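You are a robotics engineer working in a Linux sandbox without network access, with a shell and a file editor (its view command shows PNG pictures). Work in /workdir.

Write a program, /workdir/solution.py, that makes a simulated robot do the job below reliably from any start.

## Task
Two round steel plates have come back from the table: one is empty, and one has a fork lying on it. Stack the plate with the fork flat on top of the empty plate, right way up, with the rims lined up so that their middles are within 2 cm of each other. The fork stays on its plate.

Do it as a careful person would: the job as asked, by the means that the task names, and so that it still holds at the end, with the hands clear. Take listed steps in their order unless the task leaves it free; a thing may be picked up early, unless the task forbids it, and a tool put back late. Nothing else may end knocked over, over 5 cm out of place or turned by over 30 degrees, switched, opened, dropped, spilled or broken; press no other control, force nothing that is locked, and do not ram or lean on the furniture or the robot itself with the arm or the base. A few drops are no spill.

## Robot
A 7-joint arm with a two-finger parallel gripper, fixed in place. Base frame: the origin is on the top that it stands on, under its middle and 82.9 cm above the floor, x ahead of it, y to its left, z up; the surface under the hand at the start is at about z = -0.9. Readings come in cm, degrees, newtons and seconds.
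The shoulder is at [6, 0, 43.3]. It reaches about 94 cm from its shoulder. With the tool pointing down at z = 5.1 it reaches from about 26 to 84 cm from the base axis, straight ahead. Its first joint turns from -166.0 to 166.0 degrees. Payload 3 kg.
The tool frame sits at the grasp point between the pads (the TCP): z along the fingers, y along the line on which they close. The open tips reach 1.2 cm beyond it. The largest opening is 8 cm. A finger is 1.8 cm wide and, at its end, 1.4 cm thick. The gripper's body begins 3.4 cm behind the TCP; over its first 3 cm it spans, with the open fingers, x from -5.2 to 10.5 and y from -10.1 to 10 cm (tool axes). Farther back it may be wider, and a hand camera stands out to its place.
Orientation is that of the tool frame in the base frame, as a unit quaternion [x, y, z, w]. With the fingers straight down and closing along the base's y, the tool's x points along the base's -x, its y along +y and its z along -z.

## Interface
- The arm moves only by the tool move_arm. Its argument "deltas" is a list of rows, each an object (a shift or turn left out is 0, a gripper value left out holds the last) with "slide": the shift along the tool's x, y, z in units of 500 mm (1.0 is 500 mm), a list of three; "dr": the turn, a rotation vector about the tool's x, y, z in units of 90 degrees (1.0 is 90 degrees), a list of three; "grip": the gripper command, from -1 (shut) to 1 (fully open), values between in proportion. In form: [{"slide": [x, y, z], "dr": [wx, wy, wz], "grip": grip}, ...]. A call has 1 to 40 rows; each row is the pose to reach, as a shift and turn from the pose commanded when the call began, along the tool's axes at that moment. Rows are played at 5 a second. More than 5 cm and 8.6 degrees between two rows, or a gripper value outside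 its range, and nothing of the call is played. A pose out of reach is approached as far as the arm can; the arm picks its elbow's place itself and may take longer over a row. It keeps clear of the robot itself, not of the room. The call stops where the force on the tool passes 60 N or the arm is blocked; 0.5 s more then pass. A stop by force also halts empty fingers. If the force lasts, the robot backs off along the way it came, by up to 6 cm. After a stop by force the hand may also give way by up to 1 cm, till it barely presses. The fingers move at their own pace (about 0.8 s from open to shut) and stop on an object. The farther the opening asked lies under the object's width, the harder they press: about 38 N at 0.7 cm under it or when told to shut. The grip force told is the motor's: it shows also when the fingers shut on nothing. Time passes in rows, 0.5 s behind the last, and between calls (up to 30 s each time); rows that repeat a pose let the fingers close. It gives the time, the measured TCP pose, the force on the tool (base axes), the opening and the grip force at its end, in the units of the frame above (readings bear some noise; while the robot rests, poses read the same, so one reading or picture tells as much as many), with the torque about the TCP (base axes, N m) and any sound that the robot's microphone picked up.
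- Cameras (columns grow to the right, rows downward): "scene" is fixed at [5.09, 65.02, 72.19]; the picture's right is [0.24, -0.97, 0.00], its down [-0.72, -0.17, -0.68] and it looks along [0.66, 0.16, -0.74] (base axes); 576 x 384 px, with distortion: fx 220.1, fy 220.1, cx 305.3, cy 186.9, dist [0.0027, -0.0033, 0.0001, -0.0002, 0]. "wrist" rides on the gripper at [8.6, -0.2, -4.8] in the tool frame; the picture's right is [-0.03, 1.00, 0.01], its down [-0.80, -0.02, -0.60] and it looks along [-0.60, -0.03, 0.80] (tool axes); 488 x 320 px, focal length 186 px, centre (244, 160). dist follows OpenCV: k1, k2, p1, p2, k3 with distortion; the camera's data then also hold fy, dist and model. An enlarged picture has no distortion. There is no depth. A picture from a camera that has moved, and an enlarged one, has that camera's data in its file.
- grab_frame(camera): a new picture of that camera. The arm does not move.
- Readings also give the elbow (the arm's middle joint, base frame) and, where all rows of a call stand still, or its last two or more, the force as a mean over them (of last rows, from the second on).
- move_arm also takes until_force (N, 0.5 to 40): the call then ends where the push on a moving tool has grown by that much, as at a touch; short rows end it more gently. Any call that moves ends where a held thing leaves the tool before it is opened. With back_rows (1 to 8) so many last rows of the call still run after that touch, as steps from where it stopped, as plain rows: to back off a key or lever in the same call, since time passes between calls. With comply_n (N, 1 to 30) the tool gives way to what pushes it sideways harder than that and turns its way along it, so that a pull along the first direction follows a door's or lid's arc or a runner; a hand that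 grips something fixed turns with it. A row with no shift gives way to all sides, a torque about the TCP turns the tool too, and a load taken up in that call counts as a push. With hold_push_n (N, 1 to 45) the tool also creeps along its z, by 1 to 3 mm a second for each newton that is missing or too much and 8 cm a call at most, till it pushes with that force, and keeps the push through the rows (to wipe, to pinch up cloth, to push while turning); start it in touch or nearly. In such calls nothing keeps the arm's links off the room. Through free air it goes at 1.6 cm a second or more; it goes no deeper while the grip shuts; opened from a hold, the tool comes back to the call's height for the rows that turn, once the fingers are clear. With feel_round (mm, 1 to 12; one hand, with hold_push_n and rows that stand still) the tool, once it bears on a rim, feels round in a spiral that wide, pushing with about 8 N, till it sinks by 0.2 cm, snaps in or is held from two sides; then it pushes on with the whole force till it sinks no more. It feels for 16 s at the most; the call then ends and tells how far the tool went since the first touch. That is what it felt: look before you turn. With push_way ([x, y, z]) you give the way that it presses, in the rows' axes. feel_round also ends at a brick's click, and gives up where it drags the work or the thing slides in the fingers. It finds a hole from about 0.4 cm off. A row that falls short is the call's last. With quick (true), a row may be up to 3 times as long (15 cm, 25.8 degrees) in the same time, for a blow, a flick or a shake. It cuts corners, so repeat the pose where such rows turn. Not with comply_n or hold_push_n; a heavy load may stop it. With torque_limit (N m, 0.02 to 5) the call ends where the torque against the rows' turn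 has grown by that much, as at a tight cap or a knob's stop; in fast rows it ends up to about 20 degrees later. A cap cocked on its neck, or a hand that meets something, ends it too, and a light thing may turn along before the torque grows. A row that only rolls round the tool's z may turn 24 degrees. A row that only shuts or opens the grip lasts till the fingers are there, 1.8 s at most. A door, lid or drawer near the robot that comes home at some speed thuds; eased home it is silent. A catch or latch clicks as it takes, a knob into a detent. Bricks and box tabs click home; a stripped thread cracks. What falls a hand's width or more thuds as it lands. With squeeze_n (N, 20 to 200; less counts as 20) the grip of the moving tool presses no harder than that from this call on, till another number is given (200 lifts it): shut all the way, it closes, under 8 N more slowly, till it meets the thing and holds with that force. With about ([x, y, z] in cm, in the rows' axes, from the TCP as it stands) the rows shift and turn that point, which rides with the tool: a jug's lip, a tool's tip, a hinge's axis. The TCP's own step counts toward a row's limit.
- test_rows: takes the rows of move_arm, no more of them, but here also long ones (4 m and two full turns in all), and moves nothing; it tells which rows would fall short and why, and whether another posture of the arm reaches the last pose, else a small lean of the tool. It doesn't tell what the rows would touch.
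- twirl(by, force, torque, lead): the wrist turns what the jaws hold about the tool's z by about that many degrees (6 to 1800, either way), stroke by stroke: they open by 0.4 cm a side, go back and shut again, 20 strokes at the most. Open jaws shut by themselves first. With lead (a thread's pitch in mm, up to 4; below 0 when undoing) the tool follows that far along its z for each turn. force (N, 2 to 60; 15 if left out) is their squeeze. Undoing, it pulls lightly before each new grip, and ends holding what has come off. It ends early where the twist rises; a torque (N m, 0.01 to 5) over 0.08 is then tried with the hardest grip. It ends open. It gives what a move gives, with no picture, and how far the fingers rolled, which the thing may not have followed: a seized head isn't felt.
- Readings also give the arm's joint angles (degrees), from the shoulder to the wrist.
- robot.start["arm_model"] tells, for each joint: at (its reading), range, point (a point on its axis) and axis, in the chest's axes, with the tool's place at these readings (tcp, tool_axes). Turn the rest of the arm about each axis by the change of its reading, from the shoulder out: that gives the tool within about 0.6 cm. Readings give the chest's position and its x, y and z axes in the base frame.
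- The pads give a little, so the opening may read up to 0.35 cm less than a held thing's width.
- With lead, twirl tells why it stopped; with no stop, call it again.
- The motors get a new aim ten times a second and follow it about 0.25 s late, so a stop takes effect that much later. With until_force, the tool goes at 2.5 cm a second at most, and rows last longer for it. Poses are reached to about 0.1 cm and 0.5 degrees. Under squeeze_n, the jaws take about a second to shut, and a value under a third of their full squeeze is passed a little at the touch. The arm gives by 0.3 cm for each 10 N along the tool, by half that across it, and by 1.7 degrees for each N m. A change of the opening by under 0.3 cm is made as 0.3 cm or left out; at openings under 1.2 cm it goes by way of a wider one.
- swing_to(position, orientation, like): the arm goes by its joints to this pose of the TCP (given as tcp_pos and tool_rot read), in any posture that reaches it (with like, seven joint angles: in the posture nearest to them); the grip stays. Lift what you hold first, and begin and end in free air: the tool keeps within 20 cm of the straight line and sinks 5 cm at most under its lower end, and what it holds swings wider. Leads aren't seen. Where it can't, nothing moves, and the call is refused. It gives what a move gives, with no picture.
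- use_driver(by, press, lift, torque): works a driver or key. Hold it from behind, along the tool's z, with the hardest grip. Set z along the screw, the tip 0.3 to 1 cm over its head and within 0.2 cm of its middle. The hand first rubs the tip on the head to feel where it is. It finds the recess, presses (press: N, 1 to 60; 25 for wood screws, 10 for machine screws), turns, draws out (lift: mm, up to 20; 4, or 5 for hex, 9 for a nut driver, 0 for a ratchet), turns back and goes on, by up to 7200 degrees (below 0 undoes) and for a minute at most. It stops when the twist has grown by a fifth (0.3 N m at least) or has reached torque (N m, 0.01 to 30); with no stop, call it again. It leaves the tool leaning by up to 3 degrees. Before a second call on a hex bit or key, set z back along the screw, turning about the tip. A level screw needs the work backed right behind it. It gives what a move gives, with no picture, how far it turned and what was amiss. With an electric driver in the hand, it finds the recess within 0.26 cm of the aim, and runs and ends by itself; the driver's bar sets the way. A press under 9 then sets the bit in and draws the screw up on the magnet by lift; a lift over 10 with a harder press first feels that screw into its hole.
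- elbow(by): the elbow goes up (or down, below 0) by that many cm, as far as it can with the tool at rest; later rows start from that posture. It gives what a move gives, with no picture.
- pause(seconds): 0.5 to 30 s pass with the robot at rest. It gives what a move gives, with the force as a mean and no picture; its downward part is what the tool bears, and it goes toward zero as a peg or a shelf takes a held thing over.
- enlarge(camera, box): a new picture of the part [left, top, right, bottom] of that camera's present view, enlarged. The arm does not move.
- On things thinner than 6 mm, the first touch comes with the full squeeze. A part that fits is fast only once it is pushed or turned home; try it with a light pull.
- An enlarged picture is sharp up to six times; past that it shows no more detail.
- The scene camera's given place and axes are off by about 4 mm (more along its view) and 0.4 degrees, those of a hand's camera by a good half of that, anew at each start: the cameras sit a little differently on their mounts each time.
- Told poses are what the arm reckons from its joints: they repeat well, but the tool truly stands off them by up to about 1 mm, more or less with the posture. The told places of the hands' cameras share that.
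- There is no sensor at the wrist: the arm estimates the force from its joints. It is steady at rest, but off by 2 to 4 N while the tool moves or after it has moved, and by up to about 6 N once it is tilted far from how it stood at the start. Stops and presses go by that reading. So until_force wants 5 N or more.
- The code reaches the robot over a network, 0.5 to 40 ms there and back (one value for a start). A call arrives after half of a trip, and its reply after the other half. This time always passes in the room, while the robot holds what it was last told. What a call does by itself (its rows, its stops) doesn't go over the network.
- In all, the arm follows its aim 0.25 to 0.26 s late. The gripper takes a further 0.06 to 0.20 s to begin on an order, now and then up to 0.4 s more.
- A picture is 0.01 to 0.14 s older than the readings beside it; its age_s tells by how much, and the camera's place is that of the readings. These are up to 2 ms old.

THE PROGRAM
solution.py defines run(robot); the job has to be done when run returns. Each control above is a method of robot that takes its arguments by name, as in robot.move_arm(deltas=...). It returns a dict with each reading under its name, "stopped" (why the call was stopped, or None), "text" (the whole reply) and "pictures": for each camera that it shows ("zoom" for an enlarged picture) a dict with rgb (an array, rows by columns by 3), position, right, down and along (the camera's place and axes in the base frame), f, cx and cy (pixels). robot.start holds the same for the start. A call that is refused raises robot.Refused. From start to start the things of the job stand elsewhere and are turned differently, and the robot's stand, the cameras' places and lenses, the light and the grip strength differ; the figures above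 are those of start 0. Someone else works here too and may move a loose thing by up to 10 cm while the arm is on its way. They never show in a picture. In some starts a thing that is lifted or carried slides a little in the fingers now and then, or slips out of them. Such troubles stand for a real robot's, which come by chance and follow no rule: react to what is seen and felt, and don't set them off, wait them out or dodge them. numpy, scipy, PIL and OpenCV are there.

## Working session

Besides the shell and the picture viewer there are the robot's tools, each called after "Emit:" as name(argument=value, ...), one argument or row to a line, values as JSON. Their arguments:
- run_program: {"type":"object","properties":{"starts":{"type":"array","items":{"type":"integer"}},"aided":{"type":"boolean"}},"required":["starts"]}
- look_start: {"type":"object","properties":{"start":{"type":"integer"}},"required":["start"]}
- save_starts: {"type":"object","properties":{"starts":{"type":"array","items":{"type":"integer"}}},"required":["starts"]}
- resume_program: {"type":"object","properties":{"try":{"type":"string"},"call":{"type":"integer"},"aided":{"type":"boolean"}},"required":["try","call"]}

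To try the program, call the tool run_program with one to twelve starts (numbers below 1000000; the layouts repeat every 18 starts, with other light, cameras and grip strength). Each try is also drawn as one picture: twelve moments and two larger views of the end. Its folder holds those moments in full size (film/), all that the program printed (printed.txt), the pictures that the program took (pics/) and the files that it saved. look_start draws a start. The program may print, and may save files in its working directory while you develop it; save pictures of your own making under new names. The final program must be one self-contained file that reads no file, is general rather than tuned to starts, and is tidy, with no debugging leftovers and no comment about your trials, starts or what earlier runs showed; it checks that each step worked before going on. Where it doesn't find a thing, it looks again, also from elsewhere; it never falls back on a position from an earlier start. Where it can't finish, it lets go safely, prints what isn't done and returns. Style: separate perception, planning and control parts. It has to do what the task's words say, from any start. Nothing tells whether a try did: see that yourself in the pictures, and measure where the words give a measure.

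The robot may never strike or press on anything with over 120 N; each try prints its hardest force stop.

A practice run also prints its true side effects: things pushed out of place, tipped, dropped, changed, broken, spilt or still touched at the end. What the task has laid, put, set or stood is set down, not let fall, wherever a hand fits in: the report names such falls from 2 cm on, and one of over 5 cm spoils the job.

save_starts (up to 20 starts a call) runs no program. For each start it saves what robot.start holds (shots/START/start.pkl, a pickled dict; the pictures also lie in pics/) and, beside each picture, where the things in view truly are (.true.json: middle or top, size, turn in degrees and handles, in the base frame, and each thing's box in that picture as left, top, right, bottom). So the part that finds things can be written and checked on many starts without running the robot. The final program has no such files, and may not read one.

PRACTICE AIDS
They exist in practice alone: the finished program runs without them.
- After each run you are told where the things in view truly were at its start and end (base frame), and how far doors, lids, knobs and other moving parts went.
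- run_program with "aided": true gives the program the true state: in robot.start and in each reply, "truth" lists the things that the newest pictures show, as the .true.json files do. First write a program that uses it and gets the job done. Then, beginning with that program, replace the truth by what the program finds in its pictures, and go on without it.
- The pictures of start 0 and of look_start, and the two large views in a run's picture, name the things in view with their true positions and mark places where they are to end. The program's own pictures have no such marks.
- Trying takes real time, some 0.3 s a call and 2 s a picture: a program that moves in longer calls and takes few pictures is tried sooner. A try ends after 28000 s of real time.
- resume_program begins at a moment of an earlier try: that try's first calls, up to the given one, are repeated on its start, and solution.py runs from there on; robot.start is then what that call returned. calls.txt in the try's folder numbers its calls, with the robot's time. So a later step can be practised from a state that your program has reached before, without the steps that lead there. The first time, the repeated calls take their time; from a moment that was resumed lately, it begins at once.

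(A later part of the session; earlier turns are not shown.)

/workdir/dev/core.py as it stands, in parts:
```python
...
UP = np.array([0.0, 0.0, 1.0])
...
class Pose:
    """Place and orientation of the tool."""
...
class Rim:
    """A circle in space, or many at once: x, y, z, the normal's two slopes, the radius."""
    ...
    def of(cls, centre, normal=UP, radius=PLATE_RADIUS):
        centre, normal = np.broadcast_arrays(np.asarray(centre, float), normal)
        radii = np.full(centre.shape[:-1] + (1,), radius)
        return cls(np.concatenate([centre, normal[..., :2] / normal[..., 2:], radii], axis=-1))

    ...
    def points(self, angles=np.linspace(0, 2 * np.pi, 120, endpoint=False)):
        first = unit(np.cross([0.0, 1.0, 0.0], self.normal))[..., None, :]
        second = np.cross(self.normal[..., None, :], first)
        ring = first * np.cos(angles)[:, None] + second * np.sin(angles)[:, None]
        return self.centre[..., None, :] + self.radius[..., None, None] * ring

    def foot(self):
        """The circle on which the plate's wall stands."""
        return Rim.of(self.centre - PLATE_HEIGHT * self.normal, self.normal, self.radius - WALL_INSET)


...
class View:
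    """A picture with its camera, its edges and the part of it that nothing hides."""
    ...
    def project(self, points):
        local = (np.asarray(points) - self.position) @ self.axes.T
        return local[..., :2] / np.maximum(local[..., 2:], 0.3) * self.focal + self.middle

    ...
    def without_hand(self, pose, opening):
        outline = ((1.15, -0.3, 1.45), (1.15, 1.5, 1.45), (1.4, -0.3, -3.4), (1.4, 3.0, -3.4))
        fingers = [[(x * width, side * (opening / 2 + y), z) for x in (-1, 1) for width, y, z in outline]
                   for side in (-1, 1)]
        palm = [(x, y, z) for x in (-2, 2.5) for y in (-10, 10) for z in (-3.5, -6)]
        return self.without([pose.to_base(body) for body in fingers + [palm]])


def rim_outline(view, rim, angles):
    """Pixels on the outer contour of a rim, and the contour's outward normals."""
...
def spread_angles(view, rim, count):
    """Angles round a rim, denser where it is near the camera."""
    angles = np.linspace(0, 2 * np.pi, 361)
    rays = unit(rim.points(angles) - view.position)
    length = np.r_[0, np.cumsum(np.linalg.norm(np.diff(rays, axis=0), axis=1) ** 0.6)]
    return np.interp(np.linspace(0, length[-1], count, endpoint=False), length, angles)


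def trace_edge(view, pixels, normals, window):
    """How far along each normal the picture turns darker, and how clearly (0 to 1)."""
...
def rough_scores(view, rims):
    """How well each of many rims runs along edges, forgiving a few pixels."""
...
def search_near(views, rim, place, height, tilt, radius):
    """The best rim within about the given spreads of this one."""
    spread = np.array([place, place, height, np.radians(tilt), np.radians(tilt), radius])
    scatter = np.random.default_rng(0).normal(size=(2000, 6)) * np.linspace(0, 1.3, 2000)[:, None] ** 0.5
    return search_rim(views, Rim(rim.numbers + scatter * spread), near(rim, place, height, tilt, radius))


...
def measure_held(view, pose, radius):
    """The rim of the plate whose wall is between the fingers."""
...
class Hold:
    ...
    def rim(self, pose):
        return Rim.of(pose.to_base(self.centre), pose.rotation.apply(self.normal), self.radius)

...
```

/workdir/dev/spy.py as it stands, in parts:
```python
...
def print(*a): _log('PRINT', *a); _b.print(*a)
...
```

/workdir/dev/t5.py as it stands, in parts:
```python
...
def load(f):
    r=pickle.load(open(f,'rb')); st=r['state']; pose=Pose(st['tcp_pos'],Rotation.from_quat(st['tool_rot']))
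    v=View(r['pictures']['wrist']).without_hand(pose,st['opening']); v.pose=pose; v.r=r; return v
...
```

```bash
cd /workdir && grep -v '^pic' runs/006_start0/log.txt | cut -c1-220
```

```text
start a [33.2, 36.9, 0.3] -131 0 | b [72.2, 51.2, 0.3] -63 0 | f [33.2, 36.9, 0.6] -131 0
move n1 t0.7 [34.72, 33.93, 24.4] F [-0.4, 0.1, 0.2] op 8.0 J [ 50   2   0 148   0  29  50]  
         a [33.2, 36.9, 0.3] -131 0 | b [72.2, 51.2, 0.3] -63 0 | f [33.2, 36.9, 0.6] -131 0
move n10 t3.5 [59.15, 36.33, 34.66] F [0.6, -0.5, 0.5] op 8.0 J [ 37  17  -3 111   2  42  -5]  
         a [33.2, 36.9, 0.3] -131 0 | b [72.2, 51.2, 0.3] -63 0 | f [33.2, 36.9, 0.6] -131 0
move n4 t4.8 [61.39, 43.22, 34.72] F [-1.1, 0.7, 0.9] op 8.0 J [39 27 -1 97  1 47 -1]  
         a [33.2, 36.9, 0.3] -131 0 | b [72.2, 51.2, 0.3] -63 0 | f [33.2, 36.9, 0.6] -131 0
move n4 t6.2 [53.65, 43.38, 34.67] F [0.2, 0.7, 0.5] op 8.0 J [ 43  17   0 112  -1  41   5]  
         a [33.2, 36.9, 0.3] -131 0 | b [72.2, 51.2, 0.3] -63 0 | f [33.2, 36.9, 0.6] -131 0
## measure_plates 1.3s ['errb [ 0.02 -0.16 -0.03] tilt 0.1/0 r 12.60 fork 0.02']
move n9 t9.8 [31.37, 27.63, 32.64] F [-0.1, 1.3, -0.5] op 8.0 J [ 48 -19   0 155  -1  48  -5]  
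         a [33.2, 36.9, 0.3] -131 0 | b [72.2, 51.2, 0.3] -63 0 | f [33.2, 36.9, 0.6] -131 0
move n4 t11.1 [31.72, 34.72, 32.55] F [-0.5, -1.7, 0.2] op 8.0 J [ 50  -9   4 145   1  48  -1]  
         a [33.2, 36.9, 0.3] -131 0 | b [72.2, 51.2, 0.3] -63 0 | f [33.2, 36.9, 0.6] -131 0
move n4 t12.5 [24.15, 32.9, 32.52] F [-1.5, 1.3, -0.6] op 8.0 J [ 53 -19   8 155   4  48   5]  
         a [33.2, 36.9, 0.3] -131 0 | b [72.2, 51.2, 0.3] -63 0 | f [33.2, 36.9, 0.6] -131 0
## measure_plates 1.3s ['erra [ 0.11 -0.14 -0.03] tilt 0.4/0 r 12.60 fork 0.92', 'errb [-0.17 -0.29  0.01] tilt 0.4/0 r 12.53 fork 0.02']
## plan_sides 0.0s [163.4  162.62 158.4  162.62]
test every row is in reach
move n1 t19.2 [24.13, 32.9, 32.53] F [-1.3, 1.6, -0.3] op 2.16 J [ 53 -19   8 155   4  48   5]  
         a [33.2, 36.9, 0.3] -131 0 | b [72.2, 51.2, 0.3] -63 0 | f [33.2, 36.9, 0.6] -131 0
move n11 t21.9 [21.57, 40.26, 13.01] F [-0.9, 1.5, -0.5] op 2.16 J [ 55  22  14 142 -64  28  54]  
         a [33.2, 36.9, 0.3] -131 0 | b [72.2, 51.2, 0.3] -63 0 | f [33.2, 36.9, 0.6] -131 0
## look_again 0.1s erra [ 0.19 -0.09  0.  ] tilt 0.2/0 r 12.59
move n5 t23.5 [20.58, 40.57, 4.29] F [0.1, 1.1, 0.3] op 2.16 J [ 60  38   8 133 -77  26  68]  
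         a [33.2, 36.9, 0.3] -131 0 | b [72.2, 51.2, 0.3] -63 0 | f [33.2, 36.9, 0.6] -131 0
## look_again 0.2s erra [ 0.2  -0.1   0.01] tilt 0.1/0 r 12.60
move n14 t27.1 [21.68, 40.28, 1.12] F [-1.6, -0.1, 1.2] op 2.16 J [ 61  44   6 130 -81  24  72]  
         a [33.2, 36.9, 0.3] -131 0 | b [72.2, 51.2, 0.3] -63 0 | f [33.2, 36.9, 0.6] -131 0
move n1 t28.2 [21.67, 40.28, 1.13] F [0.0, -0.4, 0.2] op 0.27 J [ 61  44   6 130 -81  24  71]  
         a [33.1, 36.6, 0.4] -132 0 | b [72.2, 51.2, 0.3] -63 0 | f [33.1, 36.7, 0.6] -132 0
move n5 t29.7 [21.7, 40.32, 2.97] F [-2.1, 1.5, -3.2] op 0.27 J [ 60  40   7 132 -79  25  70]  
         a [33.1, 36.6, 2.1] -133 1 | b [72.2, 51.2, 0.3] -63 0 | f [33.1, 36.6, 2.3] -132 1
## measure_held 0.3s erra [ 0.16 -0.12  0.01] tilt 0.6/1 r 12.60 q 0.97 depth 0.44
## plan_route 0.1s [[33.0, 36.0, 3.0, 162.0], [39.0, 49.0, 4.0, 162.0], [48.0, 56.0, 6.0, 162.0], [60.0, 57.0, 6.0, 162.0], [72.0, 51.0, 6.0, 163.0]]
move n15 t33.8 [34.22, 59.19, 5.49] F [-0.1, -0.1, -1.2] op 0.27 J [ 54  56  15  93 -54  42  33]  
         a [45.7, 55.5, 4.7] -132 0 | b [72.2, 51.2, 0.3] -63 0 | f [45.7, 55.6, 5.0] -132 0
## measure_held 0.3s erra [ 0.24  0.04 -0.02] tilt 0.4/0 r 12.60 q 0.86 depth 0.35
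move n17 t38.1 [60.45, 54.8, 5.55] F [-2.0, 0.3, -2.3] op 0.27 J [ 39  73  14  60 -46  46   1]  
         a [71.9, 51.2, 4.7] -132 1 | b [72.2, 51.2, 0.3] -63 0 | f [71.9, 51.2, 5.0] -132 1
## measure_held 0.3s erra [ 0.2  -0.11  0.02] tilt 0.5/1 r 12.60 q 0.95 depth 0.41
## measure_lower 0.1s errb [ 0.19 -0.09 -0.05] tilt 0.0/0 r 12.60 q 0.94 seen 0.23
move n4 t39.8 [60.71, 54.78, 4.57] F [-2.4, 0.0, -0.9] op 0.27 J [ 39  75  14  59 -46  45   1]  
         a [72.2, 51.2, 3.8] -132 0 | b [72.2, 51.2, 0.3] -63 0 | f [72.2, 51.3, 4.0] -131 0
## measure_held 0.3s erra [ 0.16 -0.13 -0.02] tilt 0.2/0 r 12.60 q 0.97 depth 0.44
## measure_lower 0.1s errb [ 0.18 -0.13 -0.07] tilt 0.0/0 r 12.60 q 0.94 seen 0.21
move n14 t43.6 [60.75, 54.71, 2.97] F [-1.9, -0.4, -0.5] op 0.27 J [ 40  77  13  56 -46  45   0]  
         a [72.2, 51.2, 2.2] -132 0 | b [72.3, 51.1, 0.3] -63 0 | f [72.2, 51.2, 2.4] -131 0
move n7 t44.9 [60.74, 54.73, 2.98] F [-3.7, -0.1, 0.2] op 0.27 J [ 40  78  13  56 -46  45   0] stopped in row 4: the force on the tool changed by as much as was aske 
         a [72.2, 51.2, 2.2] -132 0 | b [72.3, 51.2, 0.3] -63 0 | f [72.2, 51.2, 2.4] -131 0
move n1 t45.8 [60.84, 54.76, 3.17] F [-1.3, -1.5, 3.0] op 1.65 J [ 40  77  13  56 -46  45   0]  
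         a [71.7, 51.3, 2.0] -132 1 | b [71.8, 51.3, 0.3] -63 0 | f [71.8, 51.4, 2.3] -131 1
move n7 t47.7 [59.45, 55.11, 6.64] F [-1.8, -0.2, 0.0] op 1.66 J [ 40  70  14  65 -46  45   2]  
         a [71.7, 51.4, 2.0] -132 1 | b [71.7, 51.3, 0.3] -63 0 | f [71.8, 51.4, 2.3] -131 1
move n6 t49.4 [58.51, 52.22, 18.63] F [-2.2, -0.7, 1.2] op 1.66 J [ 35  50  16  84 -44  46   1]  
         a [71.7, 51.4, 2.0] -132 1 | b [71.7, 51.3, 0.3] -63 0 | f [71.8, 51.4, 2.3] -131 1
move n4 t50.8 [57.28, 48.46, 24.63] F [-0.1, 0.0, 0.7] op 1.66 J [ 31  38  18  96 -42  46   0]  
         a [71.7, 51.4, 2.0] -132 1 | b [71.7, 51.3, 0.3] -63 0 | f [71.8, 51.4, 2.3] -131 1
## measure_lower 0.3s errb [ 0.2  -0.07 -0.05] tilt 0.0/0 r 12.60 q 0.85 seen 0.28
PRINT The plates are stacked: middles 0.0 cm apart, tilt 0.8 degrees.
## report 0.0s erra [ 0.18 -0.13 -0.01] tilt 0.8/1 r 12.59 fork 0.74
PRINT TRUE [0.  0.1 1.7] tilt 1 fork [0.1 0.  0.3]
```

Emit:
run_program(
  starts=[1,2,4,5,6,7,8,9,14],
  aided=true,
)

```text
start 1: the program ran to its end; ended at 93 s after 71 calls; force stops 0; side effects: none; picture: runs/007_start1/film.png
truly, at the start (base frame, cm): steel plate middle [31.4, 33.1, 1.0], turned -134.0 degrees; steel plate middle [73.7, 43.8, 1.0], turned 48.0 degrees; small steel bowl middle [56.0, 31.9, 1.8], turned -96.0 degrees; fork middle [31.4, 33.1, 1.2], turned -134.0 degrees; tea strainer middle [42.7, 20.7, 2.2], turned -127.0 degrees; tea pan middle [48.7, 8.9, 4.7], turned -149.0 degrees; steel tumbler middle [31.2, 5.7, 4.3], turned -122.0 degrees; top left drawer unit drawer middle [54.0, 39.0, -13.2], slid to 0.0 (shut 0.0, open 47.5); rice cooker heat dial middle [66.0, 12.5, 4.9], turned to 210.0 degrees (shut 210.0, open 0.0); rice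 cooker lid middle [74.0, 4.9, 17.5], turned -134.0 degrees; steel tumbler middle [25.5, -2.8, 4.3], turned -134.0 degrees
truly, at the end (base frame, cm): steel plate middle [73.9, 43.7, 2.7], turned -141.0 degrees; steel plate middle [73.8, 43.8, 1.0], turned 48.0 degrees; fork middle [73.9, 43.5, 2.9], turned -141.0 degrees; small steel bowl middle [56.0, 31.9, 1.8], turned -96.0 degrees; blender speed dial middle [86.4, 31.7, 8.2], turned to 0.0 degrees (shut 0.0, open 120.0); sponge middle [67.4, 71.7, 1.4]; rice cooker heat dial middle [66.0, 12.5, 4.9], turned to 210.0 degrees (shut 210.0, open 0.0); tea strainer middle [42.7, 20.7, 2.2], turned -127.0 degrees; blender jug middle [91.4, 23.5, 25.0], turned -134.0 degrees; top left drawer unit drawer middle [54.0, 39.0, -13.2], slid to 0.0 (shut 0.0, open 47.5); tea pan middle [48.7, 8.9, 4.7], turned -149.0 degrees; blender middle [93.1, 25.3, 7.2], turned -134.0 degrees
truly, parts that move: top left drawer unit drawer slides from 0 (shut) to 475 (open) mm: 0 at the start, 0 to 0 on the way, 0 at the end; rice cooker heat dial turns from 210 (shut) to 0 (open) degrees: 210 at the start, 210 to 210 on the way, 210 at the end; blender speed dial turns from 0 (shut) to 120 (open) degrees: 0 at the start, 0 to 0 on the way, 0 at the end; blender drive turns from 0 (shut) to 180 (open) degrees: -0 at the start, -0 to -0 on the way, -0 at the end; second left drawer unit drawer slides from 0 (shut) to 475 (open) mm: 0 at the start, 0 to 0 on the way, 0 at the end
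Setback: the plate slipped out of the fingers.
The plates are stacked: middles 0.0 cm apart, tilt 1.8 degrees.
TRUE [ 0.1 -0.1  1.7] tilt 2 fork [ 0.  -0.2  0.2]

start 2: the program ran to its end; ended at 92 s after 70 calls; force stops 0; side effects: none; picture: runs/007_start2/film.png
truly, at the start (base frame, cm): steel plate middle [34.0, 30.8, 0.6], turned -138.0 degrees; steel plate middle [72.2, 44.0, 0.6], turned 28.0 degrees; small steel bowl middle [56.3, 32.1, 1.3], turned 170.0 degrees; fork middle [34.0, 30.8, 0.8], turned -138.0 degrees; tea strainer middle [45.2, 18.6, 1.7], turned -135.0 degrees; tea pan middle [47.5, 5.0, 4.2], turned -148.0 degrees; steel tumbler middle [31.4, 3.9, 3.9], turned -125.0 degrees; rice cooker heat dial middle [67.0, 7.6, 4.5], turned to 210.0 degrees (shut 210.0, open 0.0); top left drawer unit drawer middle [57.1, 35.0, -13.6], slid to 0.0 (shut 0.0, open 47.5)
truly, at the end (base frame, cm): steel plate middle [72.2, 44.1, 2.2], turned -147.0 degrees; steel plate middle [72.2, 44.1, 0.6], turned 28.0 degrees; fork middle [72.3, 44.1, 2.5], turned -145.0 degrees; small steel bowl middle [56.3, 32.1, 1.3], turned 170.0 degrees; sponge middle [70.9, 66.4, 0.9]; tea strainer middle [45.2, 18.6, 1.7], turned -135.0 degrees; top left drawer unit drawer middle [57.1, 35.0, -13.6], slid to 0.0 (shut 0.0, open 47.5); blender speed dial middle [88.8, 25.2, 7.8], turned to 0.0 degrees (shut 0.0, open 120.0); rice cooker heat dial middle [67.0, 7.6, 4.5], turned to 210.0 degrees (shut 210.0, open 0.0); tea pan middle [47.5, 5.0, 4.2], turned -148.0 degrees
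truly, parts that move: rice cooker heat dial turns from 210 (shut) to 0 (open) degrees: 210 at the start, 210 to 210 on the way, 210 at the end; top left drawer unit drawer slides from 0 (shut) to 475 (open) mm: 0 at the start, 0 to 0 on the way, 0 at the end; blender speed dial turns from 0 (shut) to 120 (open) degrees: 0 at the start, 0 to 0 on the way, 0 at the end; second left drawer unit drawer slides from 0 (shut) to 475 (open) mm: 0 at the start, 0 to 0 on the way, 0 at the end; top sink unit drawer slides from 0 (shut) to 475 (open) mm: 0 at the start, 0 to 0 on the way, 0 at the end
Setback: the plate slipped out of the fingers.
The plates are stacked: middles 0.0 cm apart, tilt 1.1 degrees.
TRUE [0.  0.  1.6] tilt 1 fork [0.1 0.  0.3]

start 4: the program ran to its end; ended at 52 s after 41 calls; force stops 0; side effects: none; picture: runs/007_start4/film.png
truly, at the start (base frame, cm): steel plate middle [31.6, 23.3, 0.9], turned -138.0 degrees; steel plate middle [68.6, 35.2, 0.9], turned 135.0 degrees; fork middle [31.6, 23.3, 1.1], turned -138.0 degrees; small steel bowl middle [55.1, 17.4, 1.6], turned -95.0 degrees; tea strainer middle [40.1, 9.4, 1.8], turned -138.0 degrees; top left drawer unit drawer middle [54.6, 27.4, -13.3], slid to 0.0 (shut 0.0, open 47.5)
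truly, at the end (base frame, cm): steel plate middle [68.8, 35.3, 2.5], turned -129.0 degrees; steel plate middle [68.8, 35.3, 0.9], turned 135.0 degrees; fork middle [68.7, 35.3, 2.8], turned -130.0 degrees; sponge middle [69.4, 62.5, 1.2]; small steel bowl middle [55.1, 17.4, 1.6], turned -95.0 degrees; top left drawer unit drawer middle [54.6, 27.4, -13.3], slid to 0.0 (shut 0.0, open 47.5); blender speed dial middle [86.4, 17.7, 8.1], turned to 0.0 degrees (shut 0.0, open 120.0)
truly, parts that move: top left drawer unit drawer slides from 0 (shut) to 475 (open) mm: 0 at the start, 0 to 0 on the way, 0 at the end; blender speed dial turns from 0 (shut) to 120 (open) degrees: 0 at the start, 0 to 0 on the way, 0 at the end; rice cooker heat dial turns from 210 (shut) to 0 (open) degrees: 210 at the start, 210 to 210 on the way, 210 at the end; second left drawer unit drawer slides from 0 (shut) to 475 (open) mm: 0 at the start, 0 to 0 on the way, 0 at the end; top sink unit drawer slides from 0 (shut) to 475 (open) mm: 0 at the start, 0 to 0 on the way, 0 at the end
The plates are stacked: middles 0.0 cm apart, tilt 0.4 degrees.
TRUE [0.  0.  1.6] tilt 0 fork [-0.1  0.   0.3]

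start 5: the program ran to its end; ended at 52 s after 41 calls; force stops 0; side effects: none; picture: runs/007_start5/film.png
truly, at the start (base frame, cm): steel plate middle [30.8, 30.3, 0.5], turned -135.0 degrees; steel plate middle [68.2, 38.2, 0.5], turned 140.0 degrees; tea pan middle [50.0, 4.2, 4.1], turned -127.0 degrees; tea strainer middle [39.9, 16.8, 1.5], turned -135.0 degrees; small steel bowl middle [52.0, 26.0, 1.2], turned -135.0 degrees; rice cooker heat dial middle [64.8, 8.8, 4.4], turned to 210.0 degrees (shut 210.0, open 0.0); rice cooker lid middle [72.6, 1.0, 17.0], turned -135.0 degrees; steel tumbler middle [30.7, 3.2, 3.8], turned -147.0 degrees; rice cooker middle [72.6, 1.0, 6.8], turned -135.0 degrees; fork middle [30.8, 30.3, 0.7], turned -135.0 degrees; rice tin lid middle [47.8, -15.9, 8.7], turned -175.0 degrees; rice tin middle [47.8, -15.9, 4.2], turned -175.0 degrees; steel tumbler middle [24.7, -7.2, 3.8], turned -130.0 degrees; lump of jaggery middle [34.9, -14.3, 0.8], turned -121.0 degrees; rice cooker plug middle [73.6, -19.2, 20.2], turned -135.0 degrees; lump of jaggery middle [36.3, -17.8, 0.7], turned -123.0 degrees
truly, at the end (base frame, cm): steel plate middle [67.8, 38.5, 2.2], turned -134.0 degrees; steel plate middle [67.9, 38.5, 0.5], turned 140.0 degrees; fork middle [68.1, 38.7, 2.4], turned -131.0 degrees; small steel bowl middle [52.0, 26.0, 1.2], turned -135.0 degrees; sponge middle [68.8, 70.7, 0.8]; top left drawer unit drawer middle [53.5, 35.6, -13.7], slid to 0.0 (shut 0.0, open 47.5); blender speed dial middle [85.7, 27.5, 7.7], turned to 0.0 degrees (shut 0.0, open 120.0); tea strainer middle [39.9, 16.8, 1.5], turned -135.0 degrees; rice cooker heat dial middle [64.8, 8.8, 4.4], turned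 to 210.0 degrees (shut 210.0, open 0.0); tea pan middle [50.0, 4.2, 4.1], turned -127.0 degrees; blender jug middle [90.5, 19.2, 24.5], turned -135.0 degrees
truly, parts that move: rice cooker heat dial turns from 210 (shut) to 0 (open) degrees: 210 at the start, 210 to 210 on the way, 210 at the end; blender speed dial turns from 0 (shut) to 120 (open) degrees: 0 at the start, 0 to 0 on the way, 0 at the end; blender drive turns from 0 (shut) to 180 (open) degrees: -0 at the start, -0 to -0 on the way, -0 at the end; top left drawer unit drawer slides from 0 (shut) to 475 (open) mm: 0 at the start, 0 to 0 on the way, 0 at the end; second left drawer unit drawer slides from 0 (shut) to 475 (open) mm: 0 at the start, 0 to 0 on the way, 0 at the end; top sink unit drawer slides from 0 (shut) to 475 (open) mm: 0 at the start, 0 to 0 on the way, 0 at the end
The plates are stacked: middles 0.0 cm apart, tilt 1.0 degrees.
TRUE [-0.1  0.   1.7] tilt 1 fork [0.3 0.2 0.2]

start 6: the program ran to its end; ended at 54 s after 41 calls; force stops 0; side effects: none; picture: runs/007_start6/film.png
truly, at the start (base frame, cm): steel plate middle [29.3, 23.4, 0.7], turned -139.0 degrees; steel plate middle [66.7, 39.7, 0.7], turned 42.0 degrees; fork middle [29.3, 23.4, 0.9], turned -139.0 degrees
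truly, at the end (base frame, cm): steel plate middle [66.6, 39.7, 2.4], turned -130.0 degrees; steel plate middle [66.6, 39.7, 0.7], turned 42.0 degrees; fork middle [66.3, 39.3, 2.6], turned -133.0 degrees; small steel bowl middle [53.2, 17.9, 1.5], turned -83.0 degrees; sponge middle [75.8, 64.9, 1.1]; top left drawer unit drawer middle [52.4, 27.4, -13.5], slid to 0.0 (shut 0.0, open 47.5)
truly, parts that move: blender speed dial turns from 0 (shut) to 120 (open) degrees: 0 at the start, 0 to 0 on the way, 0 at the end; rice cooker heat dial turns from 210 (shut) to 0 (open) degrees: 210 at the start, 210 to 210 on the way, 210 at the end; blender drive turns from 0 (shut) to 180 (open) degrees: -0 at the start, -0 to -0 on the way, -0 at the end; top left drawer unit drawer slides from 0 (shut) to 475 (open) mm: 0 at the start, 0 to 0 on the way, 0 at the end; second left drawer unit drawer slides from 0 (shut) to 475 (open) mm: 0 at the start, 0 to 0 on the way, 0 at the end
The plates are stacked: middles 0.0 cm apart, tilt 0.1 degrees.
TRUE [0.  0.  1.7] tilt 0 fork [-0.3 -0.4  0.2]

start 7: the program ran to its end; ended at 54 s after 42 calls; force stops 0; side effects: none; picture: runs/007_start7/film.png
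truly, at the start (base frame, cm): steel plate middle [31.5, 33.0, 0.4], turned -134.0 degrees; steel plate middle [65.7, 47.4, 0.4], turned 51.0 degrees; tea pan middle [48.8, 9.5, 4.1], turned -132.0 degrees; tea strainer middle [40.9, 19.7, 1.7], turned -134.0 degrees; rice cooker heat dial middle [66.0, 12.1, 4.4], turned to 210.0 degrees (shut 210.0, open 0.0); small steel bowl middle [54.4, 30.4, 1.2], turned -169.0 degrees; steel tumbler middle [32.3, 4.6, 3.8], turned -156.0 degrees; rice tin lid middle [52.9, -7.7, 8.7], turned -168.0 degrees; rice cooker lid middle [73.9, 4.5, 16.9], turned -134.0 degrees; fork middle [31.5, 33.0, 0.7], turned -134.0 degrees; rice tin middle [52.9, -7.7, 4.2], turned -168.0 degrees; rice cooker middle [73.9, 4.4, 6.8], turned -134.0 degrees; steel tumbler middle [26.6, -4.1, 3.8], turned -165.0 degrees; lump of jaggery middle [43.4, -10.8, 0.8], turned -142.0 degrees; lump of jaggery middle [39.5, -10.8, 0.9], turned -131.0 degrees; jaggery bowl middle [41.5, -12.7, 1.0], turned -157.0 degrees
truly, at the end (base frame, cm): steel plate middle [65.7, 47.5, 2.1], turned -133.0 degrees; steel plate middle [65.7, 47.5, 0.4], turned 51.0 degrees; fork middle [65.8, 47.7, 2.4], turned -132.0 degrees; small steel bowl middle [54.4, 30.4, 1.2], turned -169.0 degrees; top left drawer unit drawer middle [54.2, 38.7, -13.7], slid to 0.0 (shut 0.0, open 47.5); tea strainer middle [40.9, 19.7, 1.7], turned -134.0 degrees; sponge middle [72.8, 74.3, 0.8]; tea pan middle [48.8, 9.5, 4.1], turned -132.0 degrees; blender speed dial middle [86.5, 31.2, 7.7], turned to 0.0 degrees (shut 0.0, open 120.0); rice cooker heat dial middle [66.0, 12.1, 4.4], turned to 210.0 degrees (shut 210.0, open 0.0)
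truly, parts that move: rice cooker heat dial turns from 210 (shut) to 0 (open) degrees: 210 at the start, 210 to 210 on the way, 210 at the end; blender speed dial turns from 0 (shut) to 120 (open) degrees: 0 at the start, 0 to 0 on the way, 0 at the end; top left drawer unit drawer slides from 0 (shut) to 475 (open) mm: 0 at the start, 0 to 0 on the way, 0 at the end; second left drawer unit drawer slides from 0 (shut) to 475 (open) mm: 0 at the start, 0 to 0 on the way, 0 at the end; top sink unit drawer slides from 0 (shut) to 475 (open) mm: 0 at the start, 0 to 0 on the way, 0 at the end
The plates are stacked: middles 0.0 cm apart, tilt 0.7 degrees.
TRUE [0.  0.  1.7] tilt 1 fork [0.1 0.2 0.3]

start 8: the program ran to its end; ended at 53 s after 41 calls; force stops 0; side effects: none; picture: runs/007_start8/film.png
truly, at the start (base frame, cm): steel plate middle [38.2, 32.1, 0.4], turned -136.0 degrees; steel plate middle [77.2, 41.1, 0.4], turned -113.0 degrees; fork middle [38.2, 32.1, 0.6], turned -136.0 degrees; tea strainer middle [47.2, 18.5, 1.5], turned -136.0 degrees; steel tumbler middle [32.6, 7.4, 3.7], turned -96.0 degrees; small steel bowl middle [58.2, 30.4, 1.1], turned -107.0 degrees
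truly, at the end (base frame, cm): steel plate middle [77.3, 41.2, 2.0], turned -136.0 degrees; steel plate middle [77.2, 41.2, 0.4], turned -113.0 degrees; small steel bowl middle [58.2, 30.4, 1.1], turned -107.0 degrees; fork middle [77.3, 41.1, 2.3], turned -136.0 degrees; blender speed dial middle [93.1, 28.6, 7.6], turned to 0.0 degrees (shut 0.0, open 120.0); tea strainer middle [47.2, 18.5, 1.5], turned -136.0 degrees; tea pan middle [54.5, 7.2, 4.0], turned -135.0 degrees; rice cooker heat dial middle [72.0, 10.1, 4.3], turned to 210.0 degrees (shut 210.0, open 0.0); sponge middle [74.7, 70.6, 0.7]; blender jug middle [97.8, 20.2, 24.4], turned -136.0 degrees; blender lid middle [99.5, 21.9, 35.3], turned -136.0 degrees; rice cooker lid middle [79.6, 2.2, 16.9], turned -136.0 degrees
truly, parts that move: rice cooker heat dial turns from 210 (shut) to 0 (open) degrees: 210 at the start, 210 to 210 on the way, 210 at the end; blender speed dial turns from 0 (shut) to 120 (open) degrees: 0 at the start, 0 to 0 on the way, 0 at the end; top left drawer unit drawer slides from 0 (shut) to 475 (open) mm: 0 at the start, 0 to 0 on the way, 0 at the end; second left drawer unit drawer slides from 0 (shut) to 475 (open) mm: 0 at the start, 0 to 0 on the way, 0 at the end
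The plates are stacked: middles 0.1 cm apart, tilt 0.5 degrees.
TRUE [0.1 0.  1.6] tilt 1 fork [ 0.  -0.1  0.3]

start 9: the program ran to its end; ended at 55 s after 41 calls; force stops 0; side effects: none; picture: runs/007_start9/film.png
truly, at the start (base frame, cm): steel plate middle [24.4, 25.4, 0.9], turned -130.0 degrees; steel plate middle [66.4, 37.8, 0.9], turned 43.0 degrees; fork middle [24.4, 25.4, 1.1], turned -130.0 degrees; small steel bowl middle [48.0, 27.8, 1.6], turned -144.0 degrees; tea strainer middle [34.7, 12.8, 2.0], turned -130.0 degrees; top left drawer unit drawer middle [46.6, 32.7, -13.3], slid to 0.0 (shut 0.0, open 47.5)
truly, at the end (base frame, cm): steel plate middle [66.3, 37.8, 2.6], turned -112.0 degrees; steel plate middle [66.3, 37.8, 0.9], turned 43.0 degrees; fork middle [66.3, 37.8, 2.8], turned -112.0 degrees; small steel bowl middle [48.0, 27.8, 1.6], turned -144.0 degrees; sponge middle [58.3, 67.3, 1.2]; blender speed dial middle [79.4, 27.5, 8.1], turned to 0.0 degrees (shut 0.0, open 120.0); kitchen spray bottle middle [87.1, 46.0, 10.9], turned -150.0 degrees; kitchen spray bottle trigger middle [89.7, 47.5, 17.6], turned to -0.0 degrees (shut 0.0, open 20.0); blender jug middle [84.9, 19.7, 24.9], turned -130.0 degrees; blender lid middle [86.5, 21.6, 35.8], turned -130.0 degrees; dish cloth middle [80.1, 62.6, -0.3], its own corners [[78.9, 79.2, -0.3], [63.9, 62.1, -0.2], [81.0, 46.9, -0.3], [96.0, 63.9, -0.2]], 100% lying open; tea pan middle [46.0, 2.2, 4.5], turned -110.0 degrees; tea strainer middle [34.7, 12.8, 2.0], turned -130.0 degrees; blender middle [86.5, 21.6, 7.1], turned -130.0 degrees
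truly, parts that move: top left drawer unit drawer slides from 0 (shut) to 475 (open) mm: 0 at the start, 0 to 0 on the way, 0 at the end; blender speed dial turns from 0 (shut) to 120 (open) degrees: 0 at the start, 0 to 0 on the way, 0 at the end; rice cooker heat dial turns from 210 (shut) to 0 (open) degrees: 210 at the start, 210 to 210 on the way, 210 at the end; kitchen spray bottle trigger turns from 0 (shut) to 20 (open) degrees: -0 at the start, -0 to -0 on the way, -0 at the end; blender drive turns from 0 (shut) to 180 (open) degrees: -0 at the start, -0 to -0 on the way, -0 at the end; second left drawer unit drawer slides from 0 (shut) to 475 (open) mm: 0 at the start, 0 to 0 on the way, 0 at the end; top sink unit drawer slides from 0 (shut) to 475 (open) mm: 0 at the start, 0 to 0 on the way, 0 at the end
The plates are stacked: middles 0.0 cm apart, tilt 1.0 degrees.
TRUE [0.  0.  1.7] tilt 1 fork [0.  0.  0.2]

start 14: the program ran to its end; ended at 55 s after 41 calls; force stops 0; side effects: none; picture: runs/007_start14/film.png
truly, at the start (base frame, cm): steel plate middle [52.8, 5.3, 0.8], turned -174.0 degrees; steel plate middle [92.5, -6.8, 0.8], turned -4.0 degrees; steel tumbler middle [33.7, -15.2, 4.2], turned -174.0 degrees; steel tumbler middle [24.9, -20.3, 4.2], turned 180.0 degrees; rice tin lid middle [45.5, -41.1, 9.1], turned 161.0 degrees; lump of jaggery middle [30.5, -33.8, 1.2], turned -151.0 degrees; tea strainer middle [51.4, -10.9, 1.9], turned -174.0 degrees; lump of jaggery middle [26.7, -33.2, 1.3], turned -139.0 degrees; tea pan middle [51.0, -24.0, 4.5], turned 169.0 degrees; jaggery bowl middle [28.4, -35.4, 1.3], turned -166.0 degrees; lump of jaggery middle [30.0, -37.5, 1.2], turned -153.0 degrees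; rice tin middle [45.5, -41.1, 4.6], turned 161.0 degrees; lump of jaggery middle [26.2, -36.9, 1.5], turned -152.0 degrees; lemon middle [15.7, -26.0, 1.6], turned -144.0 degrees; rice cooker heat dial middle [65.6, -32.9, 4.8], turned to 210.0 degrees (shut 210.0, open 0.0); piece of ginger middle [17.5, -41.2, 0.4], turned -94.0 degrees
truly, at the end (base frame, cm): steel plate middle [92.5, -6.9, 2.5], turned -111.0 degrees; steel plate middle [92.5, -6.9, 0.8], turned -4.0 degrees; blender speed dial middle [93.6, -31.6, 8.0], turned to 0.0 degrees (shut 0.0, open 120.0); blender jug middle [92.0, -41.0, 24.8], turned -174.0 degrees; fork middle [92.8, -7.0, 2.7], turned -113.0 degrees; blender middle [94.5, -40.8, 7.1], turned -174.0 degrees; rice cooker heat dial middle [65.6, -32.9, 4.8], turned to 210.0 degrees (shut 210.0, open 0.0); rice cooker lid middle [66.7, -43.9, 17.3], turned -174.0 degrees; kitchen spray bottle middle [113.2, -26.0, 10.8], turned -173.0 degrees; small steel bowl middle [69.1, -5.5, 1.6], turned -145.0 degrees; rice cooker middle [66.7, -43.9, 7.2], turned -174.0 degrees; blender plug middle [84.1, -57.2, 20.6], turned -174.0 degrees; tea pan middle [51.0, -24.0, 4.5], turned 169.0 degrees; blender cord middle [86.3, -54.4, 5.2]; chilli tin middle [86.3, -48.0, 57.1], turned -174.0 degrees; top left drawer unit drawer middle [73.8, -5.0, -13.3], slid to 0.0 (shut 0.0, open 47.5)
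truly, parts that move: rice cooker heat dial turns from 210 (shut) to 0 (open) degrees: 210 at the start, 210 to 210 on the way, 210 at the end; blender speed dial turns from 0 (shut) to 120 (open) degrees: 0 at the start, 0 to 0 on the way, 0 at the end; top left drawer unit drawer slides from 0 (shut) to 475 (open) mm: 0 at the start, 0 to 0 on the way, 0 at the end; second left drawer unit drawer slides from 0 (shut) to 475 (open) mm: 0 at the start, 0 to 0 on the way, 0 at the end
The plates are stacked: middles 0.0 cm apart, tilt 0.9 degrees.
TRUE [0.  0.  1.7] tilt 1 fork [ 0.3 -0.1  0.2]
```

```bash
cd /workdir && for s in 1 2; do echo == $s; grep -v '^pic' runs/007_start$s/log.txt | grep -B12 -A8 'Setback' | cut -c1-200; done; echo; grep -h 'measure_held' runs/007*/log.txt | awk '{ if ($(NF-2)<0.85) print }'; grep -h 'plan_route\|plan_sides' runs/007_start{2,9,14}/log.txt
```

```text
== 1
move n14 t28.7 [20.39, 38.71, 1.76] F [-1.3, -1.9, 1.0] op 2.21 J [ 58  42  10 132 -76  28  77] stopped in row 14: the force on the tool changed by as much as was ask 
         a [31.4, 33.1, 1.0] -134 0 | b [73.7, 43.8, 1.0] 48 0 | f [31.4, 33.1, 1.2] -134 0
move n3 t29.9 [20.38, 38.71, 1.88] F [-1.3, -1.2, 0.1] op 2.21 J [ 57  42  10 132 -76  28  78]  
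         a [31.4, 33.1, 1.0] -134 0 | b [73.7, 43.8, 1.0] 48 0 | f [31.4, 33.1, 1.2] -134 0
move n1 t31.0 [20.41, 38.68, 1.88] F [0.0, -2.1, 0.3] op 0.34 J [ 57  42  10 132 -76  28  77]  
         a [30.4, 31.8, 1.0] -141 0 | b [73.7, 43.8, 1.0] 48 0 | f [30.4, 31.6, 1.2] -141 0
move n5 t32.5 [20.41, 38.74, 3.72] F [-0.3, -2.1, -1.8] op 0.43 J [ 56  39  11 135 -74  28  76]  
         a [30.3, 31.9, 1.9] -141 4 | b [73.7, 43.8, 1.0] 48 0 | f [30.4, 31.7, 2.1] -142 4
## measure_held 0.3s erra [-0.24  0.    0.2 ] tilt 3.7/4 r 12.53 q 0.98 depth 0.12
## plan_route 0.1s [[30.0, 32.0, 4.0, 145.0], [37.0, 45.0, 4.0, 147.0], [48.0, 52.0, 6.0, 149.0], [61.0, 52.0, 6.0, 151.0], [74.0, 44.0, 6.0, 153.0]]
move n17 t33.5 [20.33, 38.76, 3.72] F [-1.9, -1.2, 0.3] op 0.0 J [ 56  39  12 135 -74  28  76] stopped in row 1: the held thing left the tool; the commanded pose is  
         a [30.7, 31.8, 1.0] -142 0 | b [73.7, 43.8, 1.0] 48 0 | f [30.8, 31.6, 1.2] -142 0
PRINT Setback: the plate slipped out of the fingers.
move n1 t34.4 [20.33, 38.76, 3.71] F [-1.9, -1.6, 0.5] op 1.69 J [ 56  39  12 135 -74  28  76]  
         a [30.7, 31.8, 1.0] -142 0 | b [73.7, 43.8, 1.0] 48 0 | f [30.8, 31.6, 1.2] -142 0
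move n6 t36.1 [19.1, 39.36, 7.47] F [-2.3, -0.3, 0.2] op 1.69 J [ 55  32  15 138 -68  30  71]  
         a [30.7, 31.8, 1.0] -142 0 | b [73.7, 43.8, 1.0] 48 0 | f [30.8, 31.6, 1.2] -142 0
move n8 t38.2 [19.09, 39.42, 30.02] F [-1.8, 0.5, 0.1] op 1.69 J [ 48  -8  30 148 -21  46  30]  
         a [30.7, 31.8, 1.0] -142 0 | b [73.7, 43.8, 1.0] 48 0 | f [30.8, 31.6, 1.2] -142 0
move n1 t39.6 [19.09, 39.43, 30.01] F [-1.9, 0.6, 0.1] op 8.0 J [ 48  -8  30 148 -21  46  30]  
         a [30.7, 31.8, 1.0] -142 0 | b [73.7, 43.8, 1.0] 48 0 | f [30.8, 31.6, 1.2] -142 0
== 2
move n14 t27.8 [23.62, 37.42, 1.37] F [0.8, 0.2, 0.0] op 2.23 J [ 52  43  11 132 -78  28  79] stopped in row 14: the force on the tool changed by as much as was ask 
         a [34.0, 30.8, 0.6] -138 0 | b [72.2, 44.0, 0.6] 28 0 | f [34.0, 30.8, 0.8] -138 0
move n3 t29.0 [23.63, 37.42, 1.47] F [0.7, 0.0, -1.2] op 2.23 J [ 52  43  11 132 -78  28  78]  
         a [34.0, 30.8, 0.6] -138 0 | b [72.2, 44.0, 0.6] 28 0 | f [34.0, 30.8, 0.8] -138 0
move n1 t30.1 [23.63, 37.41, 1.45] F [-0.6, -1.6, -2.1] op 0.36 J [ 52  43  11 132 -78  28  79]  
         a [33.2, 29.7, 0.6] -145 0 | b [72.2, 44.0, 0.6] 28 0 | f [33.2, 29.8, 0.8] -144 0
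move n5 t31.6 [23.66, 37.5, 3.36] F [-0.9, 0.8, -5.0] op 0.36 J [ 51  40  12 134 -75  29  76]  
         a [33.2, 29.8, 2.3] -145 1 | b [72.2, 44.0, 0.6] 28 0 | f [33.2, 29.9, 2.6] -144 1
## measure_held 0.3s erra [ 0.    0.05 -0.21] tilt 0.9/1 r 12.57 q 0.97 depth 0.11
## plan_route 0.1s [[33.0, 30.0, 3.0, 141.0], [35.0, 43.0, 3.0, 143.0], [47.0, 52.0, 6.0, 145.0], [62.0, 53.0, 6.0, 147.0], [72.0, 44.0, 6.0, 149.0]]
move n15 t34.3 [25.34, 50.13, 3.19] F [-1.5, 0.1, -1.7] op 0.0 J [ 53  50  18 113 -61  40  61] stopped in row 8: the held thing left the tool; the commanded pose is  
         a [33.2, 37.5, 0.6] -147 0 | b [72.2, 44.0, 0.6] 28 0 | f [33.3, 37.5, 0.8] -145 0
PRINT Setback: the plate slipped out of the fingers.
move n1 t35.4 [25.34, 50.13, 3.19] F [-1.4, 0.2, -1.6] op 1.69 J [ 53  50  18 113 -61  40  61]  
         a [33.2, 37.5, 0.6] -147 0 | b [72.2, 44.0, 0.6] 28 0 | f [33.3, 37.5, 0.8] -145 0
move n6 t37.2 [24.17, 50.86, 6.99] F [-1.7, -0.1, -1.6] op 1.69 J [ 52  44  21 115 -58  43  59]  
         a [33.2, 37.5, 0.6] -147 0 | b [72.2, 44.0, 0.6] 28 0 | f [33.3, 37.5, 0.8] -145 0
move n8 t39.3 [24.09, 50.88, 29.95] F [-1.2, 1.9, -2.1] op 1.69 J [ 43  15  34 122 -34  58  38]  
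         a [33.2, 37.5, 0.6] -147 0 | b [72.2, 44.0, 0.6] 28 0 | f [33.3, 37.5, 0.8] -145 0
move n1 t40.6 [24.18, 50.97, 29.95] F [-1.7, 1.6, -1.6] op 7.99 J [ 43  15  34 122 -34  58  38]  
         a [33.2, 37.5, 0.6] -147 0 | b [72.2, 44.0, 0.6] 28 0 | f [33.3, 37.5, 0.8] -145 0

## measure_held 0.3s erra [ 0.57  0.41 -0.98] tilt 4.5/1 r 12.55 q 0.67 depth -1.18
## measure_held 0.3s erra [-0.05  0.36 -0.24] tilt 0.4/0 r 12.51 q 0.84 depth 0.08
## measure_held 0.3s erra [-0.    0.38 -0.31] tilt 0.2/0 r 12.51 q 0.84 depth 0.12
## measure_held 0.3s erra [ 0.75 -0.33 -2.47] tilt 2.1/1 r 12.55 q 0.77 depth -1.85
## measure_held 0.3s erra [ 0.78  0.04 -1.11] tilt 3.9/1 r 12.55 q 0.73 depth -1.20
## measure_held 0.3s erra [ 0.04  0.02 -0.07] tilt 0.1/0 r 12.55 q 0.82 depth 0.18
## measure_held 0.3s erra [ 0.94  0.43 -0.25] tilt 2.1/0 r 12.55 q 0.76 depth 0.01
## measure_held 0.3s erra [ 1.04  0.16 -2.75] tilt 1.0/0 r 12.57 q 0.78 depth -2.10
## measure_held 0.3s erra [ 0.7   0.31 -0.81] tilt 4.1/0 r 12.57 q 0.74 depth -1.16
## measure_held 0.3s erra [-0.1   0.08  0.25] tilt 4.6/4 r 12.57 q 0.71 depth 0.50
## plan_sides 0.0s [147.78 148.72 152.78 148.72]
## plan_route 0.1s [[33.0, 30.0, 3.0, 141.0], [35.0, 43.0, 3.0, 143.0], [47.0, 52.0, 6.0, 145.0], [62.0, 53.0, 6.0, 147.0], [72.0, 44.0, 6.0, 149.0]]
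## plan_sides 0.0s [149.19 148.73 144.19 148.73]
## plan_route 0.1s [[33.0, 37.0, 3.0, 149.0], [37.0, 45.0, 4.0, 149.0], [47.0, 50.0, 6.0, 149.0], [61.0, 51.0, 6.0, 149.0], [72.0, 44.0, 6.0, 149.0]]
## plan_sides 0.0s [114.09 132.16 119.09 132.16]
## plan_route 0.1s [[25.0, 26.0, 4.0, 114.0], [28.0, 39.0, 4.0, 119.0], [41.0, 47.0, 7.0, 123.0], [56.0, 48.0, 7.0, 128.0], [66.0, 38.0, 7.0, 132.0]]
## plan_sides 0.0s [151.5  215.56 146.5  215.56]
## plan_route 0.2s [[53.0, 6.0, 4.0, 155.0], [61.0, 15.0, 4.0, 160.0], [74.0, 15.0, 6.0, 173.0], [86.0, 7.0, 6.0, 191.0], [93.0, -7.0, 6.0, 216.0]]
```

```bash
cd /workdir && cat > dev/t6.py <<'E'
import sys,pickle,glob,time
sys.path.insert(0,'/workdir/dev')
from core import *
from multiprocessing import Pool
np.set_printoptions(precision=2,suppress=True,linewidth=200)
def mk(p):
    st=p['state']; pose=Pose(st['tcp_pos'],Rotation.from_quat(st['tool_rot']))
    return View(p['pic']).without_hand(pose,st['opening']),pose
def draw(im,v,rim,col):
    for q in v.project(rim.points(spread_angles(v,rim,90))): 
        if abs(q).max()<2000: cv2.circle(im,tuple(np.round(q).astype(int).tolist()),1,col,-1)
def one(d):
    D=pickle.load(open(d+'/data.pkl','rb')); out=[]
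    for i,p in enumerate(D['P']):
        if 'check_hold' not in p['who'] or 'a' not in p['T']: continue
        v,pose=mk(p); f=measure_held(v,pose,12.56)
        e=f.rim.centre-1.2*f.rim.normal-p['T']['a']['centre']
        im=p['pic']['rgb'][...,::-1].copy(); draw(im,v,f.rim,(0,0,255)); draw(im,v,f.rim.foot(),(0,255,0))
        out.append((d,i,e,f.rim.tilt-p['T']['a']['tilt'],f.score,im))
    return out
if __name__=='__main__':
    R=sum(Pool(8).map(one,[d for d in sorted(glob.glob('runs/*')) if glob.glob(d+'/data.pkl')]),[])
    bad=[r for r in R if np.abs(r[2]).max()>0.5 or abs(r[3])>1.3]
    for r in bad: print(*r[:3],'%.1f %.2f'%r[3:5])
    print(len(bad),'of',len(R),'scores',np.percentile([r[4] for r in R],[0,5,25,50]))
    ims=[r[5] for r in (bad+sorted(R,key=lambda r:r[4]))[:4]]
    cv2.imwrite('m0.png',np.vstack([np.hstack(ims[:2]),np.hstack(ims[2:])]))
E
nproc; OMP_NUM_THREADS=1 python3 dev/t6.py
```

```text
2
runs/006_start3 10 [ 0.66  0.   -2.36] 0.2 0.68
runs/006_start3 12 [ 0.6   0.08 -2.25] 0.4 0.72
runs/007_start1 22 [ 0.58  0.41 -0.98] 3.5 0.67
runs/007_start4 10 [ 0.75 -0.32 -2.45] 1.2 0.77
runs/007_start4 12 [ 0.79  0.04 -1.11] 2.9 0.73
runs/007_start6 12 [ 0.94  0.42 -0.24] 2.1 0.76
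runs/007_start7 12 [ 1.02  0.16 -2.74] 1.0 0.78
runs/007_start8 12 [ 0.68  0.3  -0.8 ] 4.1 0.74
8 of 46 scores [0.67 0.71 0.85 0.93]
```

View /workdir/m0.png

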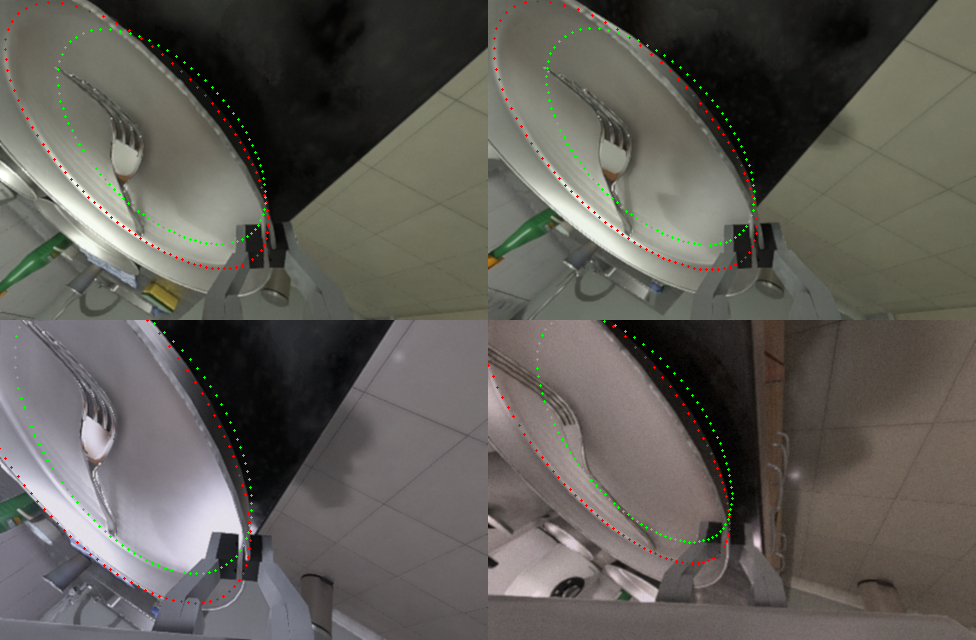

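```bash
cd /workdir && cat > /tmp/t7.py <<'E'
import sys; sys.path.insert(0,'/workdir/dev')
from t6 import *
H=np.arange(1.8,2.8,0.05); I=np.arange(0.3,1.6,0.05); S=0; ims=[]
for d in sorted(glob.glob('runs/00[67]*')):
    D=pickle.load(open(d+'/data.pkl','rb'))
    for i,p in enumerate(D['P']):
        if 'check_hold' not in p['who']: continue
        v,pose=mk(p); a=p['T']['a']
        if a['tilt']>1: continue
        f=search_near([v],Rim.of(np.array(a['centre'])+[0,0,1.2],UP,12.56),0.25,0.15,0.7,0.002)
        r=f.rim
        if f.score<0.86: print(d,i,'%.2f'%f.score,r.centre-a['centre']-[0,0,1.2],'%.1f'%r.tilt, 'depth %.2f'%((r.centre-pose.position)@r.normal))
        if f.score>0.9:
            h,n=np.meshgrid(H,I,indexing='ij'); h=h.ravel(); n=n.ravel()
            R=Rim(np.c_[r.centre-h[:,None]*r.normal,np.tile(r.numbers[3:5],(len(h),1)),r.radius-n])
            S=S+rough_scores(v,R).reshape(len(H),len(I))
        if f.score<0.8:
            im=p['pic']['rgb'][...,::-1].copy()
            px,nn=rim_outline(v,r,spread_angles(v,r,160)); sh,cl=trace_edge(v,px,nn,2)
            im=cv2.resize(im,None,fx=2,fy=2,interpolation=cv2.INTER_CUBIC)
            for q,s_,c,n in zip(px,sh,cl,nn):
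                g=c*np.exp(-.5*(s_/.8)**2); cv2.circle(im,tuple(np.round((q+4*n)*2+.5).astype(int).tolist()),2,(0,255*g,255*(1-g)),-1)
            ims.append(im[:,:600])
k=np.unravel_index(S.argmax(),S.shape); print(H[k[0]],I[k[1]],S.max()); print([(round(H[j],2),round(I[S[j].argmax()],2),S[j].max().round(2)) for j in range(0,len(H),2)])
cv2.imwrite('m0.png',np.hstack([ims[0],ims[-2]]))
E
python3 /tmp/t7.py | sed 's/np.float..//g'
```

```text
runs/006_start3 12 0.81 [-0.31 -0.15  0.06] 0.4 depth 0.32
runs/007_start1 22 0.65 [-0.11  0.21 -0.06] 1.3 depth 0.29
runs/007_start1 24 0.86 [-0.13 -0.03 -0.21] 0.9 depth -0.32
runs/007_start14 13 0.76 [ 0.13  0.09 -0.02] 1.0 depth 0.24
runs/007_start14 14 0.75 [ 0.16  0.09 -0.07] 0.8 depth 0.30
runs/007_start2 22 0.85 [-0.09  0.05 -0.14] 0.6 depth 0.53
runs/007_start4 12 0.60 [ 0.11  0.27 -0.19] 0.6 depth 0.38
runs/007_start4 14 0.82 [ 0.01  0.06 -0.04] 0.2 depth 0.23
runs/007_start6 12 0.77 [0.13 0.17 0.2 ] 0.5 depth 0.54
runs/007_start7 12 0.66 [-0.19  0.1  -0.27] 0.7 depth 0.28
runs/007_start8 12 0.71 [0.01 0.14 0.13] 0.2 depth 0.33
1.85 1.4999999999999998 1.3414946
[((1.8), (1.5), (1.33)), ((1.9), (1.55), (1.33)), ((2.0), (1.55), (1.24)), ((2.1), (0.9), (1.12)), ((2.2), (0.95), (1.02)), ((2.3), (1.05), (0.91)), ((2.4), (1.1), (0.83)), ((2.5), (1.2), (0.82)), ((2.6), (1.25), (0.84)), ((2.7), (1.3), (0.87))]
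```

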